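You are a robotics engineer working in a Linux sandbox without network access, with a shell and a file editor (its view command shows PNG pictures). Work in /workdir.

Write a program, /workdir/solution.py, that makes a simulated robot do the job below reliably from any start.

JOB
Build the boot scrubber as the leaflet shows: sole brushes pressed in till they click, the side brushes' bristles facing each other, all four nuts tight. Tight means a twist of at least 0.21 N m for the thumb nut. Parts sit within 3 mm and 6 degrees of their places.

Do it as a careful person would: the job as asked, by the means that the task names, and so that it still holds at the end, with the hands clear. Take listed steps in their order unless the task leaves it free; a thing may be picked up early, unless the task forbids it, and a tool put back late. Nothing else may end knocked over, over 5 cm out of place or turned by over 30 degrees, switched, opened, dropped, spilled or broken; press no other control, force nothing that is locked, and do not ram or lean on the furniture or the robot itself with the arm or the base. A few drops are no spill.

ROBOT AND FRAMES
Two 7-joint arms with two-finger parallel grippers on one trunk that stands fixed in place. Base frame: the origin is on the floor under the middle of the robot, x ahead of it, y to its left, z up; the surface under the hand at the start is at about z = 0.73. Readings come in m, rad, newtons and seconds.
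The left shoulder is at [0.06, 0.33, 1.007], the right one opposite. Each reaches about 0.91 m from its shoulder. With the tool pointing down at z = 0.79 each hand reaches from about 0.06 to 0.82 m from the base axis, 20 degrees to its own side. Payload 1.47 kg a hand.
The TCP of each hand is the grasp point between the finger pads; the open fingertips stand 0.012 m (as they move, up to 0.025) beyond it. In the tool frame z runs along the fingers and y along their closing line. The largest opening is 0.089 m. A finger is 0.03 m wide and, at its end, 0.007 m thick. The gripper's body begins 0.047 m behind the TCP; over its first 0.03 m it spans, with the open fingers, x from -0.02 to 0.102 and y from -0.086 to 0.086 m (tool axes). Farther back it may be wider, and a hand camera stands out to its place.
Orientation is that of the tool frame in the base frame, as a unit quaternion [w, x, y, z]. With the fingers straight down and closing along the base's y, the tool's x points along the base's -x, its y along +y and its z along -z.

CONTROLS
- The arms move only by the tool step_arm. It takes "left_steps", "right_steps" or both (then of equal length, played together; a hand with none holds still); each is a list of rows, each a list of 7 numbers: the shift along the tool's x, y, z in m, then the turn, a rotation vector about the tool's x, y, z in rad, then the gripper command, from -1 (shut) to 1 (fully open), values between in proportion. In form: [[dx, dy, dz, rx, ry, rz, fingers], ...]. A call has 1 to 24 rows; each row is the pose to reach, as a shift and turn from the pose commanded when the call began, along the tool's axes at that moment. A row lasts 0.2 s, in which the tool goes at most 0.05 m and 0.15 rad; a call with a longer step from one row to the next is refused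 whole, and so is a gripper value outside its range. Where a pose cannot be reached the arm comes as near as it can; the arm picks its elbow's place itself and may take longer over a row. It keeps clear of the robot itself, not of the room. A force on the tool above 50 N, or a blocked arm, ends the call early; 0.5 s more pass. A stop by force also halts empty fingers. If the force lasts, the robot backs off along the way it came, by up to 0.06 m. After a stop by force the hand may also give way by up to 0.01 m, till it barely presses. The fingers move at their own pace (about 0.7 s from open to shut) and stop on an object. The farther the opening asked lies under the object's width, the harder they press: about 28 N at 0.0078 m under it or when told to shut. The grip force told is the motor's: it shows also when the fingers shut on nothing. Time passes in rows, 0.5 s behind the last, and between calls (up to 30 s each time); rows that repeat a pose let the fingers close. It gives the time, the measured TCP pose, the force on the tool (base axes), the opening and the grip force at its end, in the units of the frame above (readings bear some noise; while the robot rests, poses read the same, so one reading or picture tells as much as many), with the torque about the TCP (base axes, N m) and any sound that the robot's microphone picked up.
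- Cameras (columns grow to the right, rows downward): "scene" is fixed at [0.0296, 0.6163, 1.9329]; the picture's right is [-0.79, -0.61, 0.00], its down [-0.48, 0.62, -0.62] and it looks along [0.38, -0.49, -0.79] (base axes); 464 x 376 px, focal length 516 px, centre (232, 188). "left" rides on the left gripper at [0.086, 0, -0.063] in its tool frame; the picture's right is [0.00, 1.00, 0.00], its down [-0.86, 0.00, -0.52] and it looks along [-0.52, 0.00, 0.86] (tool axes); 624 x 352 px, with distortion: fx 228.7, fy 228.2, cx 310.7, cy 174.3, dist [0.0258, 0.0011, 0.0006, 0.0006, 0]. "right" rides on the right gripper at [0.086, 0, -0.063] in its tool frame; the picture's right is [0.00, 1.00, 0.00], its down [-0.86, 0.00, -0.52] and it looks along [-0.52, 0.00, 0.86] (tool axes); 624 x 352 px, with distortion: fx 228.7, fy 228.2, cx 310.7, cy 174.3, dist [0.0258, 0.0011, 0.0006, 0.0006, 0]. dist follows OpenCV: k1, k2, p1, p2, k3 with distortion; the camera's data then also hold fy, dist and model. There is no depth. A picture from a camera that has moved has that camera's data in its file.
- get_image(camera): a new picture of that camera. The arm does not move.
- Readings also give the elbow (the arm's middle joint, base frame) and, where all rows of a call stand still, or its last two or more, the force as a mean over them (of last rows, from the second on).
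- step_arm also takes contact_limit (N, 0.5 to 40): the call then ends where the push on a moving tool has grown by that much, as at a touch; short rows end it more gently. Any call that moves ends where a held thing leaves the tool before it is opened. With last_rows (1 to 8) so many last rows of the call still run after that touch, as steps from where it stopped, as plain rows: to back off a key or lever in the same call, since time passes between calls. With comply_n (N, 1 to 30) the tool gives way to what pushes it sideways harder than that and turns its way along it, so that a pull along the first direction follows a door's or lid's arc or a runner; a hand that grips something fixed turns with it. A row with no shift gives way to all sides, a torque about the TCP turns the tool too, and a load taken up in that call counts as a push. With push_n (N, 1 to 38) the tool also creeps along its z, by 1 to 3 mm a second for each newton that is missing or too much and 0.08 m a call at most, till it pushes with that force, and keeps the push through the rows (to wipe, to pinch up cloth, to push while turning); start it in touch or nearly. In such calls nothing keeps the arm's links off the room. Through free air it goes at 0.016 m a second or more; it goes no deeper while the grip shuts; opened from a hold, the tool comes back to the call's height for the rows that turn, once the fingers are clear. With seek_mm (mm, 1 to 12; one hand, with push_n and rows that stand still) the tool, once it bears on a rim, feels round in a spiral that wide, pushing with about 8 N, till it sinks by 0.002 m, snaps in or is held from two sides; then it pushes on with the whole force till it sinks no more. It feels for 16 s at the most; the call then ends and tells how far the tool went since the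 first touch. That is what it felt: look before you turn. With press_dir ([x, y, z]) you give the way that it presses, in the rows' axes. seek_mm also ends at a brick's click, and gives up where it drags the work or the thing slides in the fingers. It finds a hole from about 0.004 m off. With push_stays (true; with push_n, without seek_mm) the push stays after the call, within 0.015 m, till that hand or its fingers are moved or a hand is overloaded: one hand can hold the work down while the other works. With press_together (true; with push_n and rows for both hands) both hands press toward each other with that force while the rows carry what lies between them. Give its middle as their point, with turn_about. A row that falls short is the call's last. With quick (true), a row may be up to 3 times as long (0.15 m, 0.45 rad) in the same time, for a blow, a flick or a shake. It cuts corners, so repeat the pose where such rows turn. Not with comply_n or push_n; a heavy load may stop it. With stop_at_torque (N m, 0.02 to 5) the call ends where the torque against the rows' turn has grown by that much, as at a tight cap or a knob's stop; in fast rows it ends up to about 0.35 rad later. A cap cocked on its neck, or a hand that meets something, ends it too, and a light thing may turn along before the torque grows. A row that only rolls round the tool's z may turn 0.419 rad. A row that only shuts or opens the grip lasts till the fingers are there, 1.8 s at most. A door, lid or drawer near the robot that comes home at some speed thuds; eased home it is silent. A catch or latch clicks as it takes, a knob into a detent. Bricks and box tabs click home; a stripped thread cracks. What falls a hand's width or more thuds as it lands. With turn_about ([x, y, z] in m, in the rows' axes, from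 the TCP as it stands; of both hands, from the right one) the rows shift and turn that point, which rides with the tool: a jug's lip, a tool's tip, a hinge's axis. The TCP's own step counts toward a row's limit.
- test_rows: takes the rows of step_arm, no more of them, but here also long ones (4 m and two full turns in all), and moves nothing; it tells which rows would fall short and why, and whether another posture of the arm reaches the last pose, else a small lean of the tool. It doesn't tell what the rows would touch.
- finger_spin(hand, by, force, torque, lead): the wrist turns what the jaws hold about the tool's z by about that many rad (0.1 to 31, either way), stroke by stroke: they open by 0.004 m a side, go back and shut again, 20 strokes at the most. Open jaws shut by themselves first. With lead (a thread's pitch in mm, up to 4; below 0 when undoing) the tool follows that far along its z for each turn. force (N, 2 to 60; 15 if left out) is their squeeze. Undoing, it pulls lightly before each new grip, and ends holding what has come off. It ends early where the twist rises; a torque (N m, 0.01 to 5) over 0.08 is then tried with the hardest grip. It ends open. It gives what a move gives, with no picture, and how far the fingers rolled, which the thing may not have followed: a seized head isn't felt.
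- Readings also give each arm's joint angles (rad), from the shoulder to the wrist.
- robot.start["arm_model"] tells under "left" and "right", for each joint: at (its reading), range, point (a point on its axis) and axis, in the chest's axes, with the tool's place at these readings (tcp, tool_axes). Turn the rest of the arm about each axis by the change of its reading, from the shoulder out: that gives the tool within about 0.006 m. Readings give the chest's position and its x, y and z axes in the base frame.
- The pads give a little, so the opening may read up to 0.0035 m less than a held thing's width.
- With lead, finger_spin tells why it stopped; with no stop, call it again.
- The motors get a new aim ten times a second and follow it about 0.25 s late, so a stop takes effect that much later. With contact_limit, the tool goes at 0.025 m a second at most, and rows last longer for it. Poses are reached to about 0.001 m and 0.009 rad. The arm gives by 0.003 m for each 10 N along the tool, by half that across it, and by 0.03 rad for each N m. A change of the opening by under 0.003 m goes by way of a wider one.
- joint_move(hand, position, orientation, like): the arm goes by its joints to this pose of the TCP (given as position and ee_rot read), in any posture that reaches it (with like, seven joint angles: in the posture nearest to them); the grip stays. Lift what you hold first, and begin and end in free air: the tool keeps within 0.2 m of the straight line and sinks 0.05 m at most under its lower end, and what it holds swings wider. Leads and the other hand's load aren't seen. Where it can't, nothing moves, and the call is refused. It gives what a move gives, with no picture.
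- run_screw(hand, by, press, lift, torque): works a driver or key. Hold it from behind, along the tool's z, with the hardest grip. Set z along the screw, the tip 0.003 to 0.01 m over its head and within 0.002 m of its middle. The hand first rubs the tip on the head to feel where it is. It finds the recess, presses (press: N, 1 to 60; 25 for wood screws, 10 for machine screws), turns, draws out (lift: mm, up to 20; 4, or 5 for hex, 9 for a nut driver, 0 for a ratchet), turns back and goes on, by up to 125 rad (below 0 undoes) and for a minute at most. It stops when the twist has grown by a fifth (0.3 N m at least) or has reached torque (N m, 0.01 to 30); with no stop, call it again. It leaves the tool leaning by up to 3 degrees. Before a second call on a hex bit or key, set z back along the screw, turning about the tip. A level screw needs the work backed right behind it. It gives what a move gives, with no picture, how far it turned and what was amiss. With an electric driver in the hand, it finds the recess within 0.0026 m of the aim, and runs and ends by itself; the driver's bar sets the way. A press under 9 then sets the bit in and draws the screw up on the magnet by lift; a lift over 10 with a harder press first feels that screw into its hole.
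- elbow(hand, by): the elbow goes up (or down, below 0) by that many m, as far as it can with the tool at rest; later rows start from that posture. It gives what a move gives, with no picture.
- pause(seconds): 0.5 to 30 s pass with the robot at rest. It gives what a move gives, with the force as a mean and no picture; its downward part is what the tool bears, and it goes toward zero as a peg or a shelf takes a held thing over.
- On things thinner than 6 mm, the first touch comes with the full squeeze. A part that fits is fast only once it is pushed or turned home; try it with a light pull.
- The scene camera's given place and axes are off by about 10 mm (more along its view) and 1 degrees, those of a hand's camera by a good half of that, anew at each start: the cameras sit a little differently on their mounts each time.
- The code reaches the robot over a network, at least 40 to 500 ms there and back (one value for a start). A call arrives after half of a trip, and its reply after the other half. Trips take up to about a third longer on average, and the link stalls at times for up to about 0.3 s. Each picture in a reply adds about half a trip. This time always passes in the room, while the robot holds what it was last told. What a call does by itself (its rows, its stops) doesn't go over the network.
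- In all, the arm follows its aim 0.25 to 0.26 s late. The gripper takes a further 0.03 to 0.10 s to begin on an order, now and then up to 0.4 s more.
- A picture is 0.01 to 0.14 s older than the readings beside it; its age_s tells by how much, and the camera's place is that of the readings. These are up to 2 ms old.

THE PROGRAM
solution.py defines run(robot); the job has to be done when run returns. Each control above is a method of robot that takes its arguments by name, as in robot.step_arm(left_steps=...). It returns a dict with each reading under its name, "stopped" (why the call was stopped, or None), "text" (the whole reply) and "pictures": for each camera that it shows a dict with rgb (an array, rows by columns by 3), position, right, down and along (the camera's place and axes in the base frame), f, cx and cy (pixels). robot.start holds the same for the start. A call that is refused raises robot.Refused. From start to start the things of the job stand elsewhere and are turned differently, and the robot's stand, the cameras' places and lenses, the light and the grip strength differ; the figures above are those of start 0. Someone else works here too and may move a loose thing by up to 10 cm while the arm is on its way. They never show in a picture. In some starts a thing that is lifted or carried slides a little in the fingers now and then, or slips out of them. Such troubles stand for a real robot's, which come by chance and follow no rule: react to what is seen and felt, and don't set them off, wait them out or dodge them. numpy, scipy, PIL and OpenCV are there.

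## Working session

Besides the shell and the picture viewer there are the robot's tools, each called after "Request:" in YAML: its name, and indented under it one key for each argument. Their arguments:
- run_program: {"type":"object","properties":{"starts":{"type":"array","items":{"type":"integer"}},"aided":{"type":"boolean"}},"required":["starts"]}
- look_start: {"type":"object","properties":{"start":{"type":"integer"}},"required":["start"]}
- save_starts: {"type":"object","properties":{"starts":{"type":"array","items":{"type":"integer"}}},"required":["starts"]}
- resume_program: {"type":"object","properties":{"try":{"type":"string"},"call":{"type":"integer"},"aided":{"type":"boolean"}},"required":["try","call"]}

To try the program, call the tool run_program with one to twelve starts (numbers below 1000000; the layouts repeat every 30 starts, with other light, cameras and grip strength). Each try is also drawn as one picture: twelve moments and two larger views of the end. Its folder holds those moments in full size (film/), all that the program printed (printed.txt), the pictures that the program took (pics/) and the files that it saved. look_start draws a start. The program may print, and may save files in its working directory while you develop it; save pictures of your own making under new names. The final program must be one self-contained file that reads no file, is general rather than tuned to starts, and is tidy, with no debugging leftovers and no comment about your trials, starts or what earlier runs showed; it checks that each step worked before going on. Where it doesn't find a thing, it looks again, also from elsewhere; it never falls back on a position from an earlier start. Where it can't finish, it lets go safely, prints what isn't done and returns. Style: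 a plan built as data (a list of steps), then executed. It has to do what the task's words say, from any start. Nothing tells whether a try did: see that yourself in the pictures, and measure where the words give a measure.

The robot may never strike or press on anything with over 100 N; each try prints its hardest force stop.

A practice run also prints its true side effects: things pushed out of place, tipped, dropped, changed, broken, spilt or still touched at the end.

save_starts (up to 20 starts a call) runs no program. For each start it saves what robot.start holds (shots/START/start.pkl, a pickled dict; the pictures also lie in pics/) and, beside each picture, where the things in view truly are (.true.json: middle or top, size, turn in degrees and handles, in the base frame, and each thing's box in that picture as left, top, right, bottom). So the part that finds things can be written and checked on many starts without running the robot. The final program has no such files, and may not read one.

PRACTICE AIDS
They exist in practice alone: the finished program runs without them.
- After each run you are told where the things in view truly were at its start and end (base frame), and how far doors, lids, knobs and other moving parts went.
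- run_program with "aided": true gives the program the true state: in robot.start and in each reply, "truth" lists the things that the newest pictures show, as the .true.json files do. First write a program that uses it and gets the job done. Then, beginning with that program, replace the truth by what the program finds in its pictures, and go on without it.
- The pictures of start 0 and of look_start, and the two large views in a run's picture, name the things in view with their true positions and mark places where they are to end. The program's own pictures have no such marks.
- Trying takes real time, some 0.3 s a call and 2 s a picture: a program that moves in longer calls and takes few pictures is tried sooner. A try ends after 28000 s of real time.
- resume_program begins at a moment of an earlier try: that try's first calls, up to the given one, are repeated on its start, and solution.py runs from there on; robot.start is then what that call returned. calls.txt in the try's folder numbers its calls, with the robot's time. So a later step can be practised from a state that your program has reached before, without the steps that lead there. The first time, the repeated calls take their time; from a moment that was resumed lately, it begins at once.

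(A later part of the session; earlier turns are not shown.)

View /workdir/v/a.png

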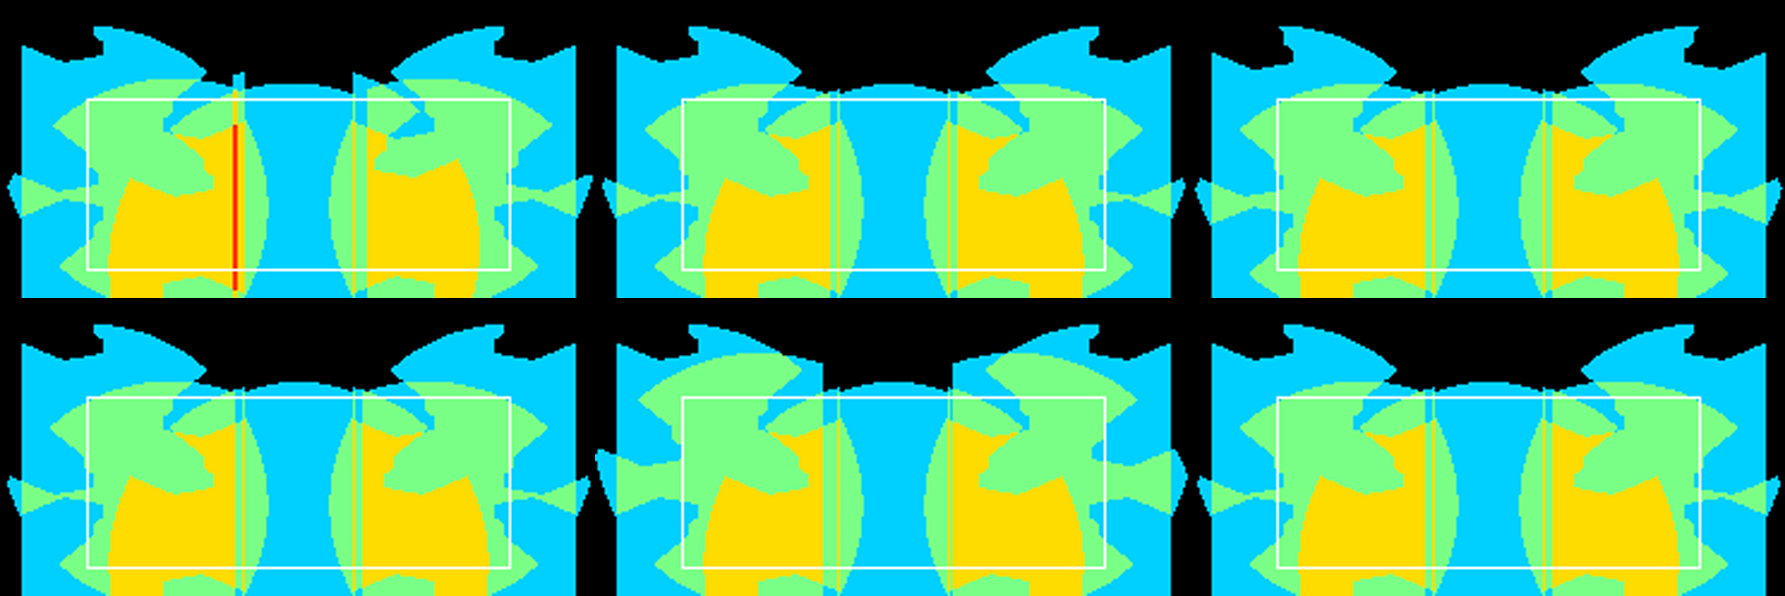

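```bash
cd /workdir; ls; ls src; cat build.py; cat src/s1_geometry.py
```

```text
ba0.py
build.py
cal0.pkl
cal0.py
col0.py
core.py
geo.py
lib0.py
lib1.py
mont.py
off.py
pics
runs
shots
show.py
solution.py
src
start0
t_cal.py
t_cover.py
t_grip.py
t_leaf.py
truth.py
v
dev_collect.py
dev_rec.py
s1_geometry.py
s2_vision.py
s3_arm.py
import sys
core=['s1_geometry','s2_vision','s3_arm','s4_parts','s5_plan','s6_work']
import os
def text(names): return ''.join(open(f'/workdir/src/{n}.py').read() for n in names if os.path.exists(f'/workdir/src/{n}.py'))
open('/workdir/core.py','w').write(text(core))
if __name__=='__main__' and len(sys.argv)>1:
    open('/workdir/solution.py','w').write(text(core+[a for a in sys.argv[1:] if a!='final']))
"""Builds the boot scrubber in the order of its leaflet.

Both hand cameras are first calibrated on the scrubber's base. The loose parts are then found by
their colours and fitted with edge models. PLAN lists the fifteen fittings; for each one a part,
an arm and a grasp are chosen, and every step is checked by sight or by feel before the next.
"""
import itertools
from dataclasses import dataclass

import cv2
import numpy as np
from scipy import ndimage
from scipy.spatial.transform import Rotation


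class Setback(Exception):
    """Something did not go as planned; the table is looked over again and the step retried."""


# ------------------------------------------------------------------------------------ poses

X, Y, Z = np.eye(3)


def turn(vector):
    return cv2.Rodrigues(np.asarray(vector, float))[0]


def turn_of(matrix):
    return Rotation.from_matrix(matrix[:3, :3]).as_rotvec()


def pose(position=(0, 0, 0), rotation=np.eye(3)):
    frame = np.eye(4)
    frame[:3, :3], frame[:3, 3] = rotation, position
    return frame


def spin(vector):
    return pose(rotation=turn(vector))


def inverse(frame):
    return pose(-frame[:3, :3].T @ frame[:3, 3], frame[:3, :3].T)


def carry(frame, points):
    return np.asarray(points) @ frame[:3, :3].T + frame[:3, 3]


def shifted(frame, shift):
    return pose(shift) @ frame


def twisted(frame, twist, centre):
    """The frame turned about a point by twist[3:] and shifted by twist[:3]."""
    return pose(centre + twist[:3]) @ spin(twist[3:]) @ pose(-centre) @ frame


def between(first, second, share):
    step = inverse(first) @ second
    return first @ pose(share * step[:3, 3], turn(share * turn_of(step)))


def downward(yaw, pitch=0.0):
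    """Tool orientation with the fingers down; a positive pitch lifts the camera."""
    return turn(yaw * Z) @ turn(pitch * Y) @ np.diag([-1.0, 1.0, -1.0])


def length(vectors):
    return np.linalg.norm(vectors, axis=-1)


def unit(vectors):
    return vectors / np.maximum(length(vectors), 1e-12)[..., None]


def angle(first, second):
    return float(np.arccos(np.clip(first @ second, -1, 1)))


def ramp(values, low, high):
    return np.clip((values - low) / (high - low), 0, 1)


# ----------------------------------------------------------------------------------- solids

class Solids:
    """A bundle of boxes and cylinders, for clearances and for lines of sight."""

    def __init__(self, frames=(), halves=(), rounds=()):
        self.frames = np.reshape(frames, (-1, 4, 4))
        self.halves = np.reshape(halves, (-1, 3))
        self.rounds = np.array(rounds, bool)

    def __add__(self, other):
        return Solids(np.r_[self.frames, other.frames], np.r_[self.halves, other.halves],
                      np.r_[self.rounds, other.rounds])

    def at(self, frame):
        return Solids(frame @ self.frames, self.halves, self.rounds)

    def grown(self, margin):
        return Solids(self.frames, self.halves + margin, self.rounds)

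    def _local(self, points):
        return (points[None] - self.frames[:, None, :3, 3]) @ self.frames[:, :3, :3]

    def _distances(self, points):
        local = self._local(points)
        over = np.abs(local) - self.halves[:, None]
        radial = np.hypot(local[self.rounds, :, 0], local[self.rounds, :, 1])
        over[self.rounds, :, 0] = radial - self.halves[self.rounds, :1]
        over[self.rounds, :, 1] = -1
        return length(np.maximum(over, 0)) + np.minimum(over.max(2), 0)

    def near(self, point, radius):
        keep = self._distances(np.array([point]))[:, 0] < radius
        return Solids(self.frames[keep], self.halves[keep], self.rounds[keep])

    def distance(self, points):
        """Signed distance of each point from the nearest solid."""
        return self._distances(points).min(0, initial=1.0)

    def hide(self, eye, points):
        """Which points cannot be seen from the eye."""
        origin = self._local(eye[None])
        ray = self._local(points) - origin + 1e-12
        first, second = (self.halves[:, None] - origin) / ray, (-self.halves[:, None] - origin) / ray
        enter, leave = np.minimum(first, second).max(2), np.maximum(first, second).min(2)
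        return ((enter < leave) & (leave > 0) & (enter < 1)).any(0)

    def skin(self, spacing):
        """Points that cover the surfaces."""
        clouds = []
        for frame, half, is_round in zip(self.frames, self.halves, self.rounds):
            axes = [np.linspace(-1, 1, 1 + int(np.ceil(2 * h / spacing))) for h in half]
            cloud = np.stack(np.meshgrid(*axes), -1).reshape(-1, 3)
            cloud = cloud[np.abs(cloud).max(1) == 1]
            if is_round:
                cloud[:, :2] = unit(cloud[:, :2]) * np.abs(cloud[:, :2]).max(1)[:, None]
            clouds.append(carry(frame, cloud * half))
        return np.concatenate(clouds)


def box(xs, ys, zs):
    spans = np.array([xs, ys, zs], float)
    return Solids(pose(spans.mean(1)), np.ptp(spans, axis=1) / 2, [False])


def cylinder(radius, zs, x=0.0, y=0.0):
    return Solids(pose([x, y, np.mean(zs)]), [radius, radius, np.ptp(zs) / 2], [True])


def beam(first, second, across, width, thickness):
    """A box from one point to another, `width` wide in the direction `across`."""
    first, second = np.array(first, float), np.array(second, float)
    along = unit(second - first)
    across = unit(across - along * (across @ along))
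    frame = pose((first + second) / 2, np.c_[across, np.cross(along, across), along])
    return Solids(frame, [width / 2, thickness / 2, length(second - first) / 2], [False])


def bundle(solids):
    return sum(solids, Solids())


def span(half, middle=0.0):
    return middle - half, middle + half


# ------------------------------------------------------------------------------ edge models

# Weights of red, green and blue whose sum is higher inside an outline than outside it.
WOOD, BRIGHT, DARK = (1, 0, -1), (0.5, 0, 0.5), (-0.3, -0.4, -0.3)
RED, BRASS, GREEN = (1, -1, 0), (0, 1, -0.4), (0, 1, -1)


def rectangle(xs, ys):
    (left, right), (low, high) = sorted(xs), sorted(ys)
    return np.array([[left, low], [right, low], [right, high], [left, high]])


def circle(radius, x=0.0, y=0.0):
    sides = 24 if radius > 0.006 else 16
    angles = np.arange(sides) * 2 * np.pi / sides
    return np.c_[np.cos(angles), np.sin(angles)] * radius / np.cos(np.pi / sides) + [x, y]


def edge(first, second, out, faces, colour, weight):
    """Rows of: point, tangent, outward direction, both face normals, colour, weight."""
    count = max(1, round(length(second - first) / 0.004))
    rest = np.r_[unit(second - first), unit(out), faces[0], faces[1], colour, weight]
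    return [np.r_[first + (second - first) * (k + 0.5) / count, rest] for k in range(count)]


def sides_of(corners, z):
    corners = np.c_[corners, np.full(len(corners), z)]
    return [(a, b, np.cross(unit(b - a), Z)) for a, b in zip(corners, np.roll(corners, -1, 0))]


def face(corners, z, facing, colour, weight=1.0):
    """The outline of a flat patch that faces up (1) or down (-1)."""
    return [row for a, b, out in sides_of(corners, z)
            for row in edge(a, b, out, (facing * Z, 0 * Z), colour, weight)]


def prism(corners, zs, colour, weight=1.0):
    """All edges of a prism; those on its silhouette are picked out for each picture."""
    sides, rise, rows = sides_of(corners, zs[0]), (zs[1] - zs[0]) * Z, []
    for (a, b, out), (_, _, beyond) in zip(sides, sides[1:] + sides[:1]):
        rows += edge(a, b, out - Z, (out, -Z), colour, weight)
        rows += edge(a + rise, b + rise, out + Z, (out, Z), colour, weight)
        rows += edge(b, b + rise, out + beyond, (out, beyond), colour, weight)
    return rows


def turned(rows, frame):
    rows = np.array(rows)
    vectors = rows[:, 3:15].reshape(-1, 4, 3) @ frame[:3, :3].T
    return list(np.c_[carry(frame, rows[:, :3]), vectors.reshape(-1, 12), rows[:, 15:]])


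# ------------------------------------------------------------------------------ the gripper

OPEN = 0.0889
CAMERA_TILT = np.arcsin(0.5175)
CAMERA = pose([0.086, 0, -0.0632], turn(-CAMERA_TILT * Y) @ turn(np.pi / 2 * Z))
HAND_BODY = bundle([
    box(span(0.028), span(0.053), (-0.078, -0.047)), box(span(0.037), span(0.054), (-0.16, -0.078)),
    box((-0.058, -0.03), span(0.015), (-0.125, -0.077)), cylinder(0.05, (-0.29, -0.16))])
HAND_CAMERA = bundle([
    beam([0.083, 0, -0.069], [0.101, 0, -0.094], Y, 0.03, 0.026),
    beam([0.09, 0, -0.089], [0.037, 0, -0.121], Y, 0.016, 0.012)])


def fingertip(gap):
    """How far the fingertips stand beyond the TCP; they swing on a link."""
    return np.sqrt(0.055 ** 2 - (gap / 2 - 0.0081) ** 2) - 0.030


def fingers(gap):
    half, tip = gap / 2, fingertip(gap)
    knee = [0, np.interp(half, [0, 0.018, 0.0445], [0.047, 0.063, 0.080]),
            np.interp(half, [0, 0.018, 0.0445], [-0.041, -0.048, -0.060])]
    finger = bundle([
        box(span(0.016), (half, half + 0.007), (tip - 0.009, tip)),
        box(span(0.016), (half, half + 0.0135), (tip - 0.042, tip - 0.008)),
        beam([0, half + 0.008, tip - 0.042], [0, 0.02 + 0.35 * (half - 0.008), -0.05], X, 0.028, 0.013),
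        beam([0, half + 0.009, tip - 0.048], knee, X, 0.014, 0.014),
        beam(knee, [0, 0.05, -0.085], X, 0.014, 0.016)])
    return finger + finger.at(spin(np.pi * Z))


# ------------------------------------------------------------------------------ the station
# Its frame lies on the floor under the middle of the scrubber's base.

TABLE = 0.730
BOARD = TABLE + 0.012
PLATE = BOARD + 0.010
STUD_TOP = PLATE + 0.099
BOARD_SPAN = (-0.215, 0.145), span(0.44)
PLATE_SPAN = span(0.135), span(0.12)
POCKETS = (-0.062, 0.0, 0.062)
SLOTS = (-0.12, 0.12)
STUDS = [(x, y) for y in (0.092, -0.092) for x in (0.065, -0.065)]


def bracket(x, y, inner, wall, reach):
    """The three walls of a U that opens toward the middle of the base."""
    end, outer = y + np.sign(y) * wall, inner + wall
    return [((x - outer, x + outer), (y, end))] + [
        ((x + side * inner, x + side * outer), (y - np.sign(y) * reach, y)) for side in (-1, 1)]


POCKET_WALLS = [w for x in POCKETS for y in span(0.0605) for w in bracket(x, y, 0.0185, 0.003, 0.030)]
SLOT_WALLS = [w for x in SLOTS for y in span(0.0705) for w in bracket(x, y, 0.0035, 0.004, 0.020)]
POCKET_TOP, SLOT_TOP = PLATE + 0.008, PLATE + 0.020
BASE_EDGES = np.array(
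    [row for w in POCKET_WALLS for row in face(rectangle(*w), POCKET_TOP, 1, BRIGHT)]
    + [row for w in SLOT_WALLS for row in face(rectangle(*w), SLOT_TOP, 1, BRIGHT)]
    + prism(rectangle(*PLATE_SPAN), (BOARD, PLATE), GREEN, 0.3))
STUD_SOLIDS = bundle(cylinder(0.004, (PLATE, STUD_TOP), x, y) for x, y in STUDS)
FLOORS = bundle([box((-0.25, 0.6), (-0.62, 0.8), (TABLE - 0.04, TABLE)),
                 box(*BOARD_SPAN, (TABLE, BOARD)), box(*PLATE_SPAN, (BOARD, PLATE))])
FITTINGS = bundle(
    [box(*w, (PLATE, POCKET_TOP)) for w in POCKET_WALLS] + [box(*w, (PLATE, SLOT_TOP)) for w in SLOT_WALLS]
    + [box(BOARD_SPAN[0], span(0.006, y), (BOARD, BOARD + 0.014)) for y in span(0.434)]
    + [box(span(0.011, x), span(0.017, y), (BOARD, BOARD + 0.014))
       for x in (-0.105, -0.035) for y in span(0.062, -0.30)]
    + [cylinder(0.004, (BOARD, BOARD + 0.014), -0.17, y) for y in (0.205, 0.265, 0.325, 0.385)])
SURROUNDINGS = bundle([
    beam([0.19, 0.015, TABLE - 0.01], [0.30, 0.015, TABLE + 0.30], Y, 0.53, 0.05),
    box((-0.8, 0.8), (-0.9, -0.62), (TABLE, 1.8))])
TRUNK = bundle([box((-0.2, 0.16), span(0.45), (0.6, 0.75))]
               + [cylinder(0.08, (0.75, 1.08), 0.06, y) for y in span(0.33)])


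# -------------------------------------------------------------------------------- the parts
# A part's frame lies in the middle of its underside, x along it and z up, as it is fitted.

@dataclass(eq=False)
class Kind:
    name: str
    count: int
    solids: Solids
    edges: list
    middle: tuple
    width: float
    is_round: bool = False

    def __post_init__(self):
        self.edges, self.middle = np.array(self.edges), np.array(self.middle)
        self.skin = self.solids.skin(0.006)


def both_ends(corners, height, colour, weight=1.0):
    return face(corners, height, 1, colour, weight) + face(corners, 0, -1, colour, weight)


SOLE = Kind('sole brush', 3, box(span(0.06), span(0.018), (0, 0.04)),
            prism(rectangle(span(0.06), span(0.018)), (0, 0.018), WOOD)
            + prism(rectangle(span(0.057), span(0.016)), (0.018, 0.039), DARK, 0.2),
            (0, 0, 0.02), 0.036)
BAR = Kind('mud bar', 2, box(span(0.07), span(0.003), (0, 0.048)),
           face(rectangle(span(0.07), span(0.003)), 0.047, 1, BRIGHT),
           (0, 0, 0.024), 0.006)
SLEEVE = Kind('sleeve', 4, cylinder(0.01, (0, 0.045)),
              both_ends(circle(0.0095), 0.045, BRIGHT) + both_ends(circle(0.0045), 0.045, DARK),
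              (0, 0, 0.0225), 0.02, True)
SIDE = Kind('side brush', 2,
            box(span(0.095), span(0.013), (0, 0.04)) + box(span(0.085), (0.013, 0.038), (0.002, 0.038)),
            prism(rectangle(span(0.095), span(0.013)), (0, 0.04), WOOD)
            + [row for x in span(0.065) for row in both_ends(circle(0.005, x), 0.04, DARK)]
            + prism(rectangle(span(0.085), (0.013, 0.037)), (0.004, 0.036), DARK, 0.2),
            (0, 0.0125, 0.02), 0.051)
NUT = Kind('thumb nut', 4, cylinder(0.0075, (0, 0.005)) + cylinder(0.015, (0.005, 0.016)),
           prism(circle(0.0142), (0.005, 0.0155), RED, 0.5) + face(circle(0.0065), 0.016, 1, BRASS)
           + face(circle(0.0075), 0, -1, BRASS) + both_ends(circle(0.0042), 0.016, DARK),
           (0, 0, 0.008), 0.029, True)
KINDS = (SOLE, BAR, SLEEVE, SIDE, NUT)
```

```bash
cd /workdir; cat src/s2_vision.py; cat src/s3_arm.py
```

```text
# ----------------------------------------------------------------------------------- vision

BOARD_BLUE = np.array([88, 108, 136], np.float32)


class View:
    """A picture from a hand's camera, with what the robot itself hides in it."""

    def __init__(self, arm, picture, robot_solids):
        self.arm, self.raw, self.blockers = arm, np.asarray(picture['rgb']), robot_solids
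        axes = Rotation.from_matrix(np.c_[picture['right'], picture['down'], picture['along']]).as_matrix()
        self.tool = pose(picture['position'], axes) @ inverse(CAMERA)
        self.focal = np.array([picture['f'], picture['fy']])
        self.centre = np.array([picture['cx'], picture['cy']]) - 0.5
        self.lens = picture['dist']
        self.rgb = self.raw.astype(np.float32) * arm.gain

    @property
    def camera(self):
        return self.tool @ self.arm.mount

    def project(self, points):
        """Pixels of the points, and whether each lies within the picture."""
        local = carry(inverse(self.camera), points)
        x, y = np.moveaxis(local[..., :2] / np.maximum(local[..., 2:], 1e-3), -1, 0)
        k1, k2, p1, p2, _ = self.lens
        square = x * x + y * y
        radial = 1 + square * (k1 + k2 * square)
        bent = np.stack([x * radial + 2 * p1 * x * y + p2 * (square + 2 * x * x),
                         y * radial + 2 * p2 * x * y + p1 * (square + 2 * y * y)], -1)
        pixels = np.clip(bent * self.focal + self.centre, -1e4, 1e4)
        inside = (local[..., 2] > 0.015) & ((pixels > 2) & (pixels < np.array(self.raw.shape[1::-1]) - 3)).all(-1)
        return pixels, inside

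    def colours(self, pixels):
        return cv2.remap(self.rgb, pixels.astype(np.float32), None, cv2.INTER_LINEAR, borderMode=cv2.BORDER_REPLICATE)

    def from_above(self, grid):
        """The picture laid on a level grid of points, and how much each point counts."""
        pixels, inside = self.project(grid)
        eye, coarse = self.camera[:3, 3], grid[::4, ::4]
        hidden = self.blockers.grown(0.003).hide(eye, coarse.reshape(-1, 3)).reshape(coarse.shape[:2])
        hidden = hidden.repeat(4, 0).repeat(4, 1)[:grid.shape[0], :grid.shape[1]]
        return self.colours(pixels), ((inside & ~hidden) * ramp(length(grid - eye), 0.6, 0.4)).astype(np.float32)

    def match(self, edges, frame, reach, own=Solids(), others=Solids()):
        """Seeks the model's visible edges in the picture, `reach` metres to either side.

        Returns the edge points, the pixels that each moves across its edge per metre, the offsets
        found in pixels (nan where there is no edge) and the weights.
        """
        eye = self.camera[:3, 3]
        points = carry(frame, edges[:, :3])
        tangent, out, first, second = np.moveaxis(edges[:, 3:15].reshape(-1, 4, 3) @ frame[:3, :3].T, 1, 0)
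        sight = unit(eye - points)
        front, back = (first * sight).sum(1), (second * sight).sum(1)
        pixels, inside = self.project(points)
        index = np.flatnonzero(inside & np.where(second.any(1), front * back < 0, front > 0.2))
        outside = points[index] + 0.0015 * out[index] + 0.002 * sight[index]
        index = index[~(self.blockers.grown(0.0015) + others + own.at(frame).grown(-0.0005)).hide(eye, outside)]
        if not len(index):
            return np.zeros((0, 3)), np.zeros((0, 3)), np.zeros(0), np.zeros(0)
        points, pixels = points[index], pixels[index]
        rates = np.stack([self.project(points + 1e-4 * axis)[0] - pixels for axis in np.eye(3)], -1) / 1e-4
        along = np.einsum('nij,nj->ni', rates, tangent[index])
        normal = unit(along[:, ::-1] * [1, -1])
        normal *= np.sign(np.einsum('ni,nij,nj->n', normal, rates, out[index]))[:, None]
        rates = np.einsum('ni,nij->nj', normal, rates)

        spread = np.clip(reach * length(rates), 1.5, 14)
        steps = np.arange(-np.ceil(spread.max()) - 3, np.ceil(spread.max()) + 3.1, 0.5)
        colours = self.colours(pixels[:, None] + steps[None, :, None] * normal[:, None])
        profile = (colours * edges[index, None, 15:18]).sum(2)
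        drop = -5 * ndimage.gaussian_filter1d(profile, 1.4, axis=1, order=1)
        peaks = (drop > np.roll(drop, 1, 1)) & (drop >= np.roll(drop, -1, 1)) & (np.abs(steps) <= spread[:, None])
        merit = np.where(peaks, drop * np.exp(-0.7 * (steps / spread[:, None]) ** 2), 0)
        rows, best = np.arange(len(index)), np.clip(merit.argmax(1), 1, len(steps) - 2)
        before, top, after = (drop[rows, best + k] for k in (-1, 0, 1))
        offsets = steps[best] + 0.25 * (before - after) / np.minimum(before - 2 * top + after, -1e-6)
        offsets[(merit[rows, best] <= 0) | (top < 11)] = np.nan
        weights = edges[index, 18] * np.minimum(length(along) / 500, 1)
        return points, rates, offsets, weights


def twist_rates(points, rates, centre):
    return np.c_[rates, np.cross(points - centre, rates)]


def robust_step(jacobian, offsets, weights, scale, stiffness, pull):
    """A least-squares step that ignores outliers and is drawn toward `pull` by `stiffness`."""
    found = ~np.isnan(offsets)
    jacobian, offsets, weights = jacobian[found], offsets[found], weights[found]
    step = np.zeros(len(pull))
    for _ in range(4):
        trust = weights / (1 + ((offsets - jacobian @ step) / scale) ** 2)
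        weighted = jacobian.T * trust
        step = np.linalg.solve(weighted @ jacobian + stiffness, weighted @ offsets + stiffness @ pull)
    return step


def stiffness_of(spreads, axes=np.eye(3)):
    """How firmly a pose is known: three shifts and three turns along the given axes."""
    both = np.kron(np.eye(2), axes)
    return both @ np.diag(np.array(spreads, float) ** -2) @ both.T


def agreement(offsets, weights):
    """The share of the expected edges that the pictures show, and how many were expected."""
    close = np.nan_to_num(np.exp(-0.5 * (offsets / 0.8) ** 2))
    return float(close @ weights / (weights.sum() + 2)), float(weights.sum())


def fit(views, edges, frame, centre, stiffness, reaches, own=Solids(), others=Solids()):
    """Moves a model onto its edges in the pictures. Returns its pose, agreement and evidence."""
    start = frame

    def matches(reach):
        return [np.concatenate(column) for column in zip(*(v.match(edges, frame, reach, own, others) for v in views))]

    for reach in reaches:
        points, rates, offsets, weights = matches(reach)
        middle = carry(frame, centre)
        pull = np.r_[carry(start, centre) - middle, turn_of(start[:3, :3] @ frame[:3, :3].T)]
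        step = robust_step(twist_rates(points, rates, middle), offsets, weights, max(0.5, 350 * reach), stiffness, pull)
        frame = twisted(frame, step, middle)
    return (frame, *agreement(*matches(0.002)[2:]))


def level_grid(frame, xs, ys, z, pitch):
    x, y = np.meshgrid(np.arange(*xs, pitch), np.arange(*ys, pitch), indexing='ij')
    return carry(frame, np.stack([x, y, np.full(x.shape, z)], -1))


def channels(rgb):
    return (*np.moveaxis(rgb, -1, 0), rgb.sum(-1) + 30)


def is_green(rgb):
    red, green, blue, total = channels(rgb)
    return ramp((green - red) / total, 0.05, 0.09) * ramp((green - blue) / total, 0.0, 0.04)


def white_balance(views):
    """The gains that give the work board its usual blue."""
    pixels = np.concatenate([view.raw.reshape(-1, 3) for view in views]).astype(np.float32)
    red, green, blue = pixels.T
    board = (blue > 1.12 * green) & (blue > 1.3 * red) & (blue > 50)
    return BOARD_BLUE / np.median(pixels[board], 0) if board.sum() > 2000 else np.ones(3, np.float32)


def find_plate(views):
    """The station's frame, roughly, from the base's green plate; None if that is not in view."""
    pitch = 0.004
    grid = level_grid(np.eye(4), (0.1, 1.0), (-0.6, 0.6), PLATE, pitch)
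    layers = [view.from_above(grid) for view in views]
    votes = sum((is_green(rgb) - 0.4) * weight for rgb, weight in layers)
    votes /= np.maximum(sum(weight for _, weight in layers), 1)
    offsets = level_grid(np.eye(4), span(0.2), span(0.2), 0, pitch)
    best, found = 0.2, None
    for yaw in np.arange(-0.4, 0.41, 0.04):
        local = np.abs(offsets @ turn(yaw * Z))
        plate = (local[..., 0] < PLATE_SPAN[0][1]) & (local[..., 1] < PLATE_SPAN[1][1])
        score = cv2.filter2D(votes, -1, plate / plate.sum(), borderType=cv2.BORDER_CONSTANT)
        if score.max() > best:
            best = score.max()
            found = pose(grid.reshape(-1, 3)[score.argmax()] * [1, 1, 0], turn(yaw * Z))
    return found


def find_brackets(view, station):
    """The station's frame shifted and turned so that the base's bright brackets match one picture."""
    pitch, room = 0.001, 0.026
    rgb, weight = view.from_above(level_grid(station, span(0.085 + room), span(0.07 + room), POCKET_TOP, pitch))
    white = rgb.min(2)
    ridges = np.clip(white - cv2.GaussianBlur(white, (0, 0), 4), -40, 40) * weight
    best = None
    for yaw in np.arange(-0.06, 0.061, 0.02):
        points = level_grid(spin(-yaw * Z), span(0.085), span(0.07), 0, pitch)
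        walls = bundle(box(*wall, span(1)) for wall in POCKET_WALLS).distance(points.reshape(-1, 3)) < 0
        score = cv2.matchTemplate(ridges, walls.reshape(points.shape[:2]).astype(np.float32), cv2.TM_CCORR)
        shift = np.array(np.unravel_index(score.argmax(), score.shape)) * pitch - room
        if best is None or score.max() > best[0]:
            best = score.max(), station @ pose([*shift, 0], turn(yaw * Z))
    return best[1]


def calibrate(arms, views, station):
    """Fits the station's frame and the cameras' mounts together. Returns it and each arm's agreement."""
    guesses = [find_brackets(view, station) for view in views]
    station = pose(np.median([guess[:3, 3] for guess in guesses], 0),
                   turn(np.median([turn_of(guess) for guess in guesses], 0)))
    stiffness = np.diag(np.array([1, 1, 1e-6, 1e-6, 1e-6, 1] + [0.02] * 6 * len(arms)) ** -2.0)
    for reach in (0.003, 0.003, 0.003, 0.002, 0.0015, 0.001, 0.001):
        blocks, seen = [], {arm: [] for arm in arms}
        for view, guess in zip(views, guesses or [station] * len(views)):
            points, rates, offsets, weights = view.match(BASE_EDGES, guess, reach, others=STUD_SOLIDS.at(guess))
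            offsets = offsets + (rates * (points - carry(station @ inverse(guess), points))).sum(1)
            jacobian = np.zeros((len(points), len(stiffness)))
            jacobian[:, :6] = twist_rates(points, rates, station[:3, 3])
            column = 6 + 6 * arms.index(view.arm)
            own_axes = np.kron(np.eye(2), view.camera[:3, :3])
            jacobian[:, column:column + 6] = -twist_rates(points, rates, view.camera[:3, 3]) @ own_axes
            blocks.append((jacobian, offsets, weights))
            seen[view.arm].append((offsets, weights))
        step = robust_step(*map(np.concatenate, zip(*blocks)), 5 if guesses else 300 * reach,
                           stiffness, np.zeros(len(stiffness)))
        station, guesses = twisted(station, step[:6], station[:3, 3]), None
        for arm, change in zip(arms, step[6:].reshape(-1, 6)):
            arm.mount = arm.mount @ pose(change[:3], turn(change[3:]))
    return station, [agreement(*map(np.concatenate, zip(*seen[arm])))[0] for arm in arms]


# --------------------------------------------------------------------------------- the arms

class Chain:
    """The kinematics of one arm, kept in the posture with the elbow straight up."""

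    FREE = [0, 1, 3, 4, 5, 6]

    def __init__(self, model, chest):
        self.home, self.limits = np.array(model['at']), np.array(model['range'])
        self.points, self.axes = carry(chest, model['point']), unit(np.array(model['axis']) @ chest[:3, :3].T)
        self.tool = chest @ pose(model['tcp'], Rotation.from_matrix(np.transpose(model['tool_axes'])).as_matrix())
        self.shoulder = self.points[0]

    def forward(self, angles):
        """The tool's pose, and a point on each joint's axis with its direction."""
        rotation, shift, points, axes = np.eye(3), np.zeros(3), [], []
        for point, axis, change in zip(self.points, self.axes, angles - self.home):
            points.append(rotation @ point + shift)
            axes.append(rotation @ axis)
            rotation = rotation @ turn(axis * change)
            shift = points[-1] - rotation @ point
        return pose(shift, rotation) @ self.tool, np.array(points), np.array(axes)

    def wrist(self, target):
        flange = carry(target, -0.247 * Z)
        outward = flange - self.shoulder
        return flange - 0.076 * unit(outward - target[:3, 2] * (outward @ target[:3, 2]))

    def stretch(self, target):
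        return length(self.wrist(target) - self.shoulder)

    def solve(self, target, margin=0.04):
        """Joint angles for a pose of the tool, or None if it is out of comfortable reach."""
        if not 0.13 < self.stretch(target) < 0.642:
            return None
        outward = self.wrist(target) - self.shoulder
        angles = np.array([np.arctan2(outward[1], outward[0]) * self.axes[0, 2], 0.2, 0, 1.9, 0, 1.0, 0])
        for _ in range(40):
            frame, points, axes = self.forward(angles)
            error = np.r_[target[:3, 3] - frame[:3, 3], 0.3 * turn_of(target[:3, :3] @ frame[:3, :3].T)]
            if length(error) < 2e-4:
                angles[6] = (angles[6] + np.pi) % (2 * np.pi) - np.pi
                room = np.minimum(angles - self.limits[:, 0], self.limits[:, 1] - angles)
                return angles if room.min() > margin and angles[3] > 0.6 and angles[5] > 0.15 else None
            jacobian = np.r_[np.cross(axes, frame[:3, 3] - points).T, 0.3 * axes.T][:, self.FREE]
            step = jacobian.T @ np.linalg.solve(jacobian @ jacobian.T + 1e-4 * np.eye(6), error)
            angles[self.FREE] += step * min(1, 0.5 / np.abs(step[:5]).max())
        return None


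class Arm:
    """One arm with its gripper and camera. `aim` is the commanded pose, `pose` the measured one."""

    def __init__(self, robot, name):
        start = robot.start
        self.robot, self.name, self.side = robot, name, 1 if name == 'left' else -1
        self.chain = Chain(start['arm_model'][name], pose(start['chest position'], np.transpose(start['chest axes'])))
        self.mount, self.gain = CAMERA.copy(), np.ones(3, np.float32)
        self.opening, self.held, self.heard_click = OPEN, None, False
        self.read(start)
        self.aim = self.pose.copy()

    def read(self, reply):
        w, x, y, z = reply[self.name + '_ee_rot']
        self.pose = pose(reply[self.name + '_position'], Rotation.from_quat([x, y, z, w]).as_matrix())
        self.force = np.array(reply[self.name + '_contact_force'])
        self.torque = np.array(reply[self.name + '_ft_torque'])
        self.angles = np.array(reply[self.name + '_joint angles'])
        self.gap = reply[self.name + '_finger_gap']

    def call(self, control, **arguments):
        """Runs a control and returns why it was stopped, or ''."""
        try:
            reply = getattr(self.robot, control)(**arguments)
        except self.robot.Refused as refusal:
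            raise Setback(f'{control} was refused: {refusal}')
        self.read(reply)
        self.heard_click |= any(word in line for line in reply['text'].splitlines() if line.startswith('heard')
                                for word in ('snap', 'click'))
        stopped = reply['stopped'] or ''
        if 'left the tool' in stopped:
            self.aim = self.pose.copy()
            raise Setback(f'the part slipped from the {self.name} hand')
        return stopped

    def rows(self, targets, **options):
        steps = [inverse(self.aim) @ target for target in targets]
        grip = float(np.clip(2 * self.opening / OPEN - 1, -1, 1))
        rows = [[*step[:3, 3].tolist(), *turn_of(step).tolist(), grip] for step in steps]
        return self.call('step_arm', **{self.name + '_steps': rows}, **options)

    def line(self, target, step=0.03, settle=0, touch=None):
        """Moves straight to a pose. With `touch` it stops at that force; tells whether it arrived."""
        start, move = self.aim, inverse(self.aim) @ target
        count = int(np.ceil(max(min(length(move[:3, 3]) / step, 24 - settle), length(turn_of(move)) / 0.12, 1)))
        targets = [between(start, target, (k + 1) / count) for k in range(count)] + [target] * settle
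        stopped = self.rows(targets, **({'contact_limit': touch} if touch else {}))
        if not stopped:
            self.aim = target
        elif "on the row's line" in stopped:
            way = target[:3, 3] - start[:3, 3]
            share = (self.pose[:3, 3] - start[:3, 3]) @ way / max(way @ way, 1e-12)
            self.aim = between(start, target, np.clip(share, 0, 1))
        else:
            self.aim = self.pose.copy()
            if not touch:
                raise Setback(f'the {self.name} arm was stopped: {stopped}')
        return not stopped

    def swing(self, target, angles):
        x, y, z, w = Rotation.from_matrix(target[:3, :3]).as_quat().tolist()
        stopped = self.call('joint_move', hand=self.name, position=target[:3, 3].tolist(),
                            orientation=[w, x, y, z], like=angles.tolist())
        self.aim = self.pose.copy() if stopped else target
        if stopped:
            raise Setback(f'the {self.name} arm was stopped: {stopped}')

    def grip(self, opening):
        self.opening = min(opening, OPEN)
        if self.rows([self.aim]):
            self.aim = self.pose.copy()

    def solids(self):
        """The hand and the arm's links, where they stand now."""
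        _, joints, _ = self.chain.forward(self.angles)
        links = [beam(a, b, unit(np.cross(b - a, Z + 0.01)), 0.11, 0.11) for a, b in (joints[[0, 3]], joints[[3, 5]])]
        return (fingers(self.gap) + HAND_BODY + HAND_CAMERA).at(self.pose) + bundle(links)
```

```bash
cd /workdir; cat src/dev_rec.py src/dev_collect.py; cat off.py t_cal.py truth.py mont.py
```

```text
# ---- development only: records all calls
import pickle, time
np.set_printoptions(suppress=True, linewidth=200, precision=4)
class Rec:
    def __init__(s, robot):
        s.r = robot; s.start = robot.start; s.Refused = robot.Refused; s.log = []; s.t0 = time.time(); s.clock = 0
        s.truth = robot.start.get('truth'); s.add('start', {}, robot.start)
    def add(s, name, kw, rep):
        rep = dict(rep); pics = {}
        for k, p in (rep.get('pictures') or {}).items():
            p = dict(p); p['rgb'] = cv2.imencode('.png', np.asarray(p['rgb']))[1]; pics[k] = p
        rep['pictures'] = pics; s.log.append((name, kw, rep, time.time() - s.t0)); s.clock = rep.get('clock', s.clock)
        if rep.get('truth') is not None: s.truth = rep['truth']
    def note(s, *a): s.log.append(('note', a, {}, time.time() - s.t0))
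    def save(s): pickle.dump(s.log, open('rec.pkl', 'wb'))
    def __getattr__(s, name):
        def f(**kw):
            try: rep = getattr(s.r, name)(**kw)
            except s.Refused as e:
                s.log.append((name, kw, {'refused': str(e), 'pictures': {}}, time.time() - s.t0)); raise
            s.add(name, kw, rep); return rep
        return f
def run(robot):
    rec = Rec(robot)
    try: collect(rec)
    finally: rec.save()
def within(arm, x, y, z, far):
    d = np.array([x, y]) - arm.chain.shoulder[:2]
    return np.r_[arm.chain.shoulder[:2] + unit(d) * np.clip(length(d), 0.27, far), z]
def collect(robot):
    T = robot.start['truth']; c = min(t['centre'] for t in T if t['name'] == 'mud bar'); B = np.array([c[0] + .105, c[1] + .3, 0])
    arms = [Arm(robot, n) for n in ('left', 'right')]
    def go(a, t, tag=None):
        q = a.chain.solve(t)
        if q is None: print('no ik', tag, t[:3, 3]); return
        a.swing(t, q)
        if tag: robot.note(tag); robot.get_image(camera=a.name)
    def park(a):
        go(a, pose([0.30, a.side * 0.42, 1.02], downward(a.side * -2.2 + np.pi * 0, 0.0)), 'park')
    H = np.pi / 2
    for a in arms:
        d = np.array([0.30, a.side * .40, 1.02]); go(a, pose(d, downward(0 if False else a.side * H)))
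    for a in arms:
        p = within(a, B[0], B[1], 0.93, 0.66); az = np.arctan2(*(p - a.chain.shoulder)[1::-1])
        for k in range(4): go(a, pose(p, downward(az + a.side * (0.6 + k * 1.7))), 'cal')
        for dx, dy, yaw, pitch in ((0.03, 0.10, -H, 0.3), (-0.08, 0.38, -H, 0.3), (0.08, 0.31, H, 0.3), (-0.2, 0.08, H, 0.3), (-0.2, 0.33, H, 0.3)):
            go(a, pose(within(a, B[0] + dx, B[1] + a.side * dy, 1.0, 0.62), downward(a.side * yaw, pitch)), 'survey')
        go(a, pose([0.30, a.side * .40, 1.02], downward(a.side * H)), 'park')
import build
from core import *
import pickle,glob,time
from mont import mont
np.set_printoptions(suppress=True,linewidth=200,precision=4)
def load(folder):
    log=pickle.load(open(f'{folder}/rec.pkl','rb'))
    for name,kw,rep,t in log:
        for p in rep.get('pictures',{}).values(): p['rgb']=cv2.imdecode(p['rgb'],1)
    return log
def views_of(folder):
    log=load(folder)
    class R: start=log[0][2]
    arms=[Arm(R,n) for n in ('left','right')]; out=[]; tag='start'
    for i,(name,kw,rep,t) in enumerate(log):
        if name=='note': tag=kw[0]; continue
        if 'left_position' in rep:
            for a in arms: a.read(rep)
        for a in arms:
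            if a.name in rep['pictures']:
                v=View(a,rep['pictures'][a.name],arms[0].solids()+arms[1].solids()); v.tag=tag; v.truth=rep.get('truth'); v.i=i; v.gap=a.gap; out.append(v)
    for a in arms:
        a.gain=white_balance([v for v in out if v.arm is a and v.tag in('cal','start')])
    for v in out: v.rgb=v.raw.astype('f4')*v.arm.gain
    return arms,out,log
def draw(v,items,scale=2,reach=.002):
    im=cv2.resize(np.clip(v.rgb,0,255).astype('u1')[...,::-1],None,fx=scale,fy=scale,interpolation=cv2.INTER_CUBIC)
    for edges,T,own,others in items:
        P,g,o,w=v.match(edges,T,reach,own,others)
        if not len(P): continue
        for u,oo in zip(v.project(P)[0],o):
            cv2.circle(im,tuple(np.round(((u+.5)*scale-.5)*16).astype(int)),12,(0,0,255) if np.isnan(oo) else (0,255,0) if abs(oo)<1 else (0,255,255),-1,cv2.LINE_AA,4)
    return im
def wire(im,v,solids,scale=2,col=(255,0,255)):
    for F,h in zip(solids.frames,solids.halves):
        C=np.array(list(itertools.product((-1,1),repeat=3)))
        for a,b in itertools.combinations(C,2):
            if np.abs(a-b).sum()==2:
                u,ok=v.project(carry(F,np.linspace(a,b,8)*h))
                for k in range(7):
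                    if ok[k] and ok[k+1]: cv2.line(im,tuple(((u[k]+.5)*scale-.5).round().astype(int)),tuple(((u[k+1]+.5)*scale-.5).round().astype(int)),col,1,cv2.LINE_AA)
    return im
from off import *
from truth import base
import sys
for s in range(12):
    arms,vs,log=views_of(f'runs/008_start{s}'); t=time.time()
    S=find_plate([v for v in vs if v.tag=='start']); t1=time.time()-t
    cal=[v for v in vs if v.tag=='cal']
    S2,ag=calibrate(arms,cal,S)
    print(s,'coarse',((S[:3,3]-base(s))*1e3).round(1),turn_of(S)[2].round(2),'fine',((S2[:3,3]-base(s))*1e3).round(2),(turn_of(S2)[2]*1e3).round(1),np.round(ag,2),'t %.1f %.1f'%(t1,time.time()-t))
    for a in arms:
        d=inverse(CAMERA)@a.mount; E=[]
        for v in vs:
            if v.arm is a and v.tag in('cal','survey'):
                F,sc,n=fit([v],BASE_EDGES,S2,np.array([0,0,PLATE]),stiffness_of([.01,.01,1e-6,1e-6,1e-6,.05]),(.002,.001),others=STUD_SOLIDS.at(S2))
                if n>100: E.append(((F[:2,3]-S2[:2,3])*1e3).round(1).tolist())
        if s<4: print('    ',(d[:3,3]*1e3).round(1),(turn_of(d)*1e3).round(1),E)
    pickle.dump((S2,[a.mount for a in arms]),open(f'runs/008_start{s}/cal.pkl','wb'))
    if s==0:
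        mont([wire(draw(v,[(BASE_EDGES,S2,Solids(),STUD_SOLIDS.at(S2))],1.5),v,(FITTINGS+FLOORS+STUD_SOLIDS).at(S2) if v.tag=='survey' else v.blockers,1.5) for v in [cal[0],cal[5],vs[7],vs[19]]],'v/a.png',2)
import json, pickle, numpy as np
def truth(s):
    out=[]
    for c in ('scene','right','left'):
        for t in json.load(open(f'shots/{s}/pics/000_{c}.true.json'))['things']:
            if not any(o['name']==t['name'] and o['centre']==t['centre'] for o in out): out.append(t)
    return sorted(out,key=lambda t:t['name'])
def start(s): return pickle.load(open(f'shots/{s}/start.pkl','rb'))
if __name__=='__main__':
  for s in range(30):
    d=start(s)
    print('==',s,d['left_position'],d['right_position'],d['chest position'],len(truth(s)))
    last=None
    for t in truth(s):
        if t['name']!=last: print('\n  ' if last else '  ',t['name'][:6],end=' ',sep=''); last=t['name']
        c=t['centre']
        print(f"({c[0]*1000:.0f},{c[1]*1000:.0f},{c[2]*1000:.0f}",end='')
        if t['name'] not in('thumb nut','spacer sleeve'): print(f" y{t['yaw']:.0f}",end='')
        print(f" T{t['tilt']})" if t['tilt'] else ')',end='')
    print()
def base(s):
    T=truth(s); b=[t for t in T if t['name'].startswith('boot')]
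    if b: return np.array([*b[0]['centre'][:2],0])
    c=min([t['centre'] for t in T if t['name']=='mud bar']); return np.array([c[0]+.105,c[1]+.3,0])
import sys, cv2, numpy as np
def mont(files, out, cols=2, scale=1.0):
    ims=[cv2.imread(f) if isinstance(f,str) else f for f in files]
    ims=[cv2.resize(i,None,fx=scale,fy=scale,interpolation=cv2.INTER_CUBIC) for i in ims]
    h=max(i.shape[0] for i in ims); w=max(i.shape[1] for i in ims)
    rows=(len(ims)+cols-1)//cols
    M=np.zeros((rows*h,cols*w,3),np.uint8)
    for k,i in enumerate(ims):
        M[(k//cols)*h:(k//cols)*h+i.shape[0],(k%cols)*w:(k%cols)*w+i.shape[1]]=i
    cv2.imwrite(out,M)
if __name__=='__main__':
    mont(sys.argv[4:],sys.argv[1],int(sys.argv[2]),float(sys.argv[3]))
```

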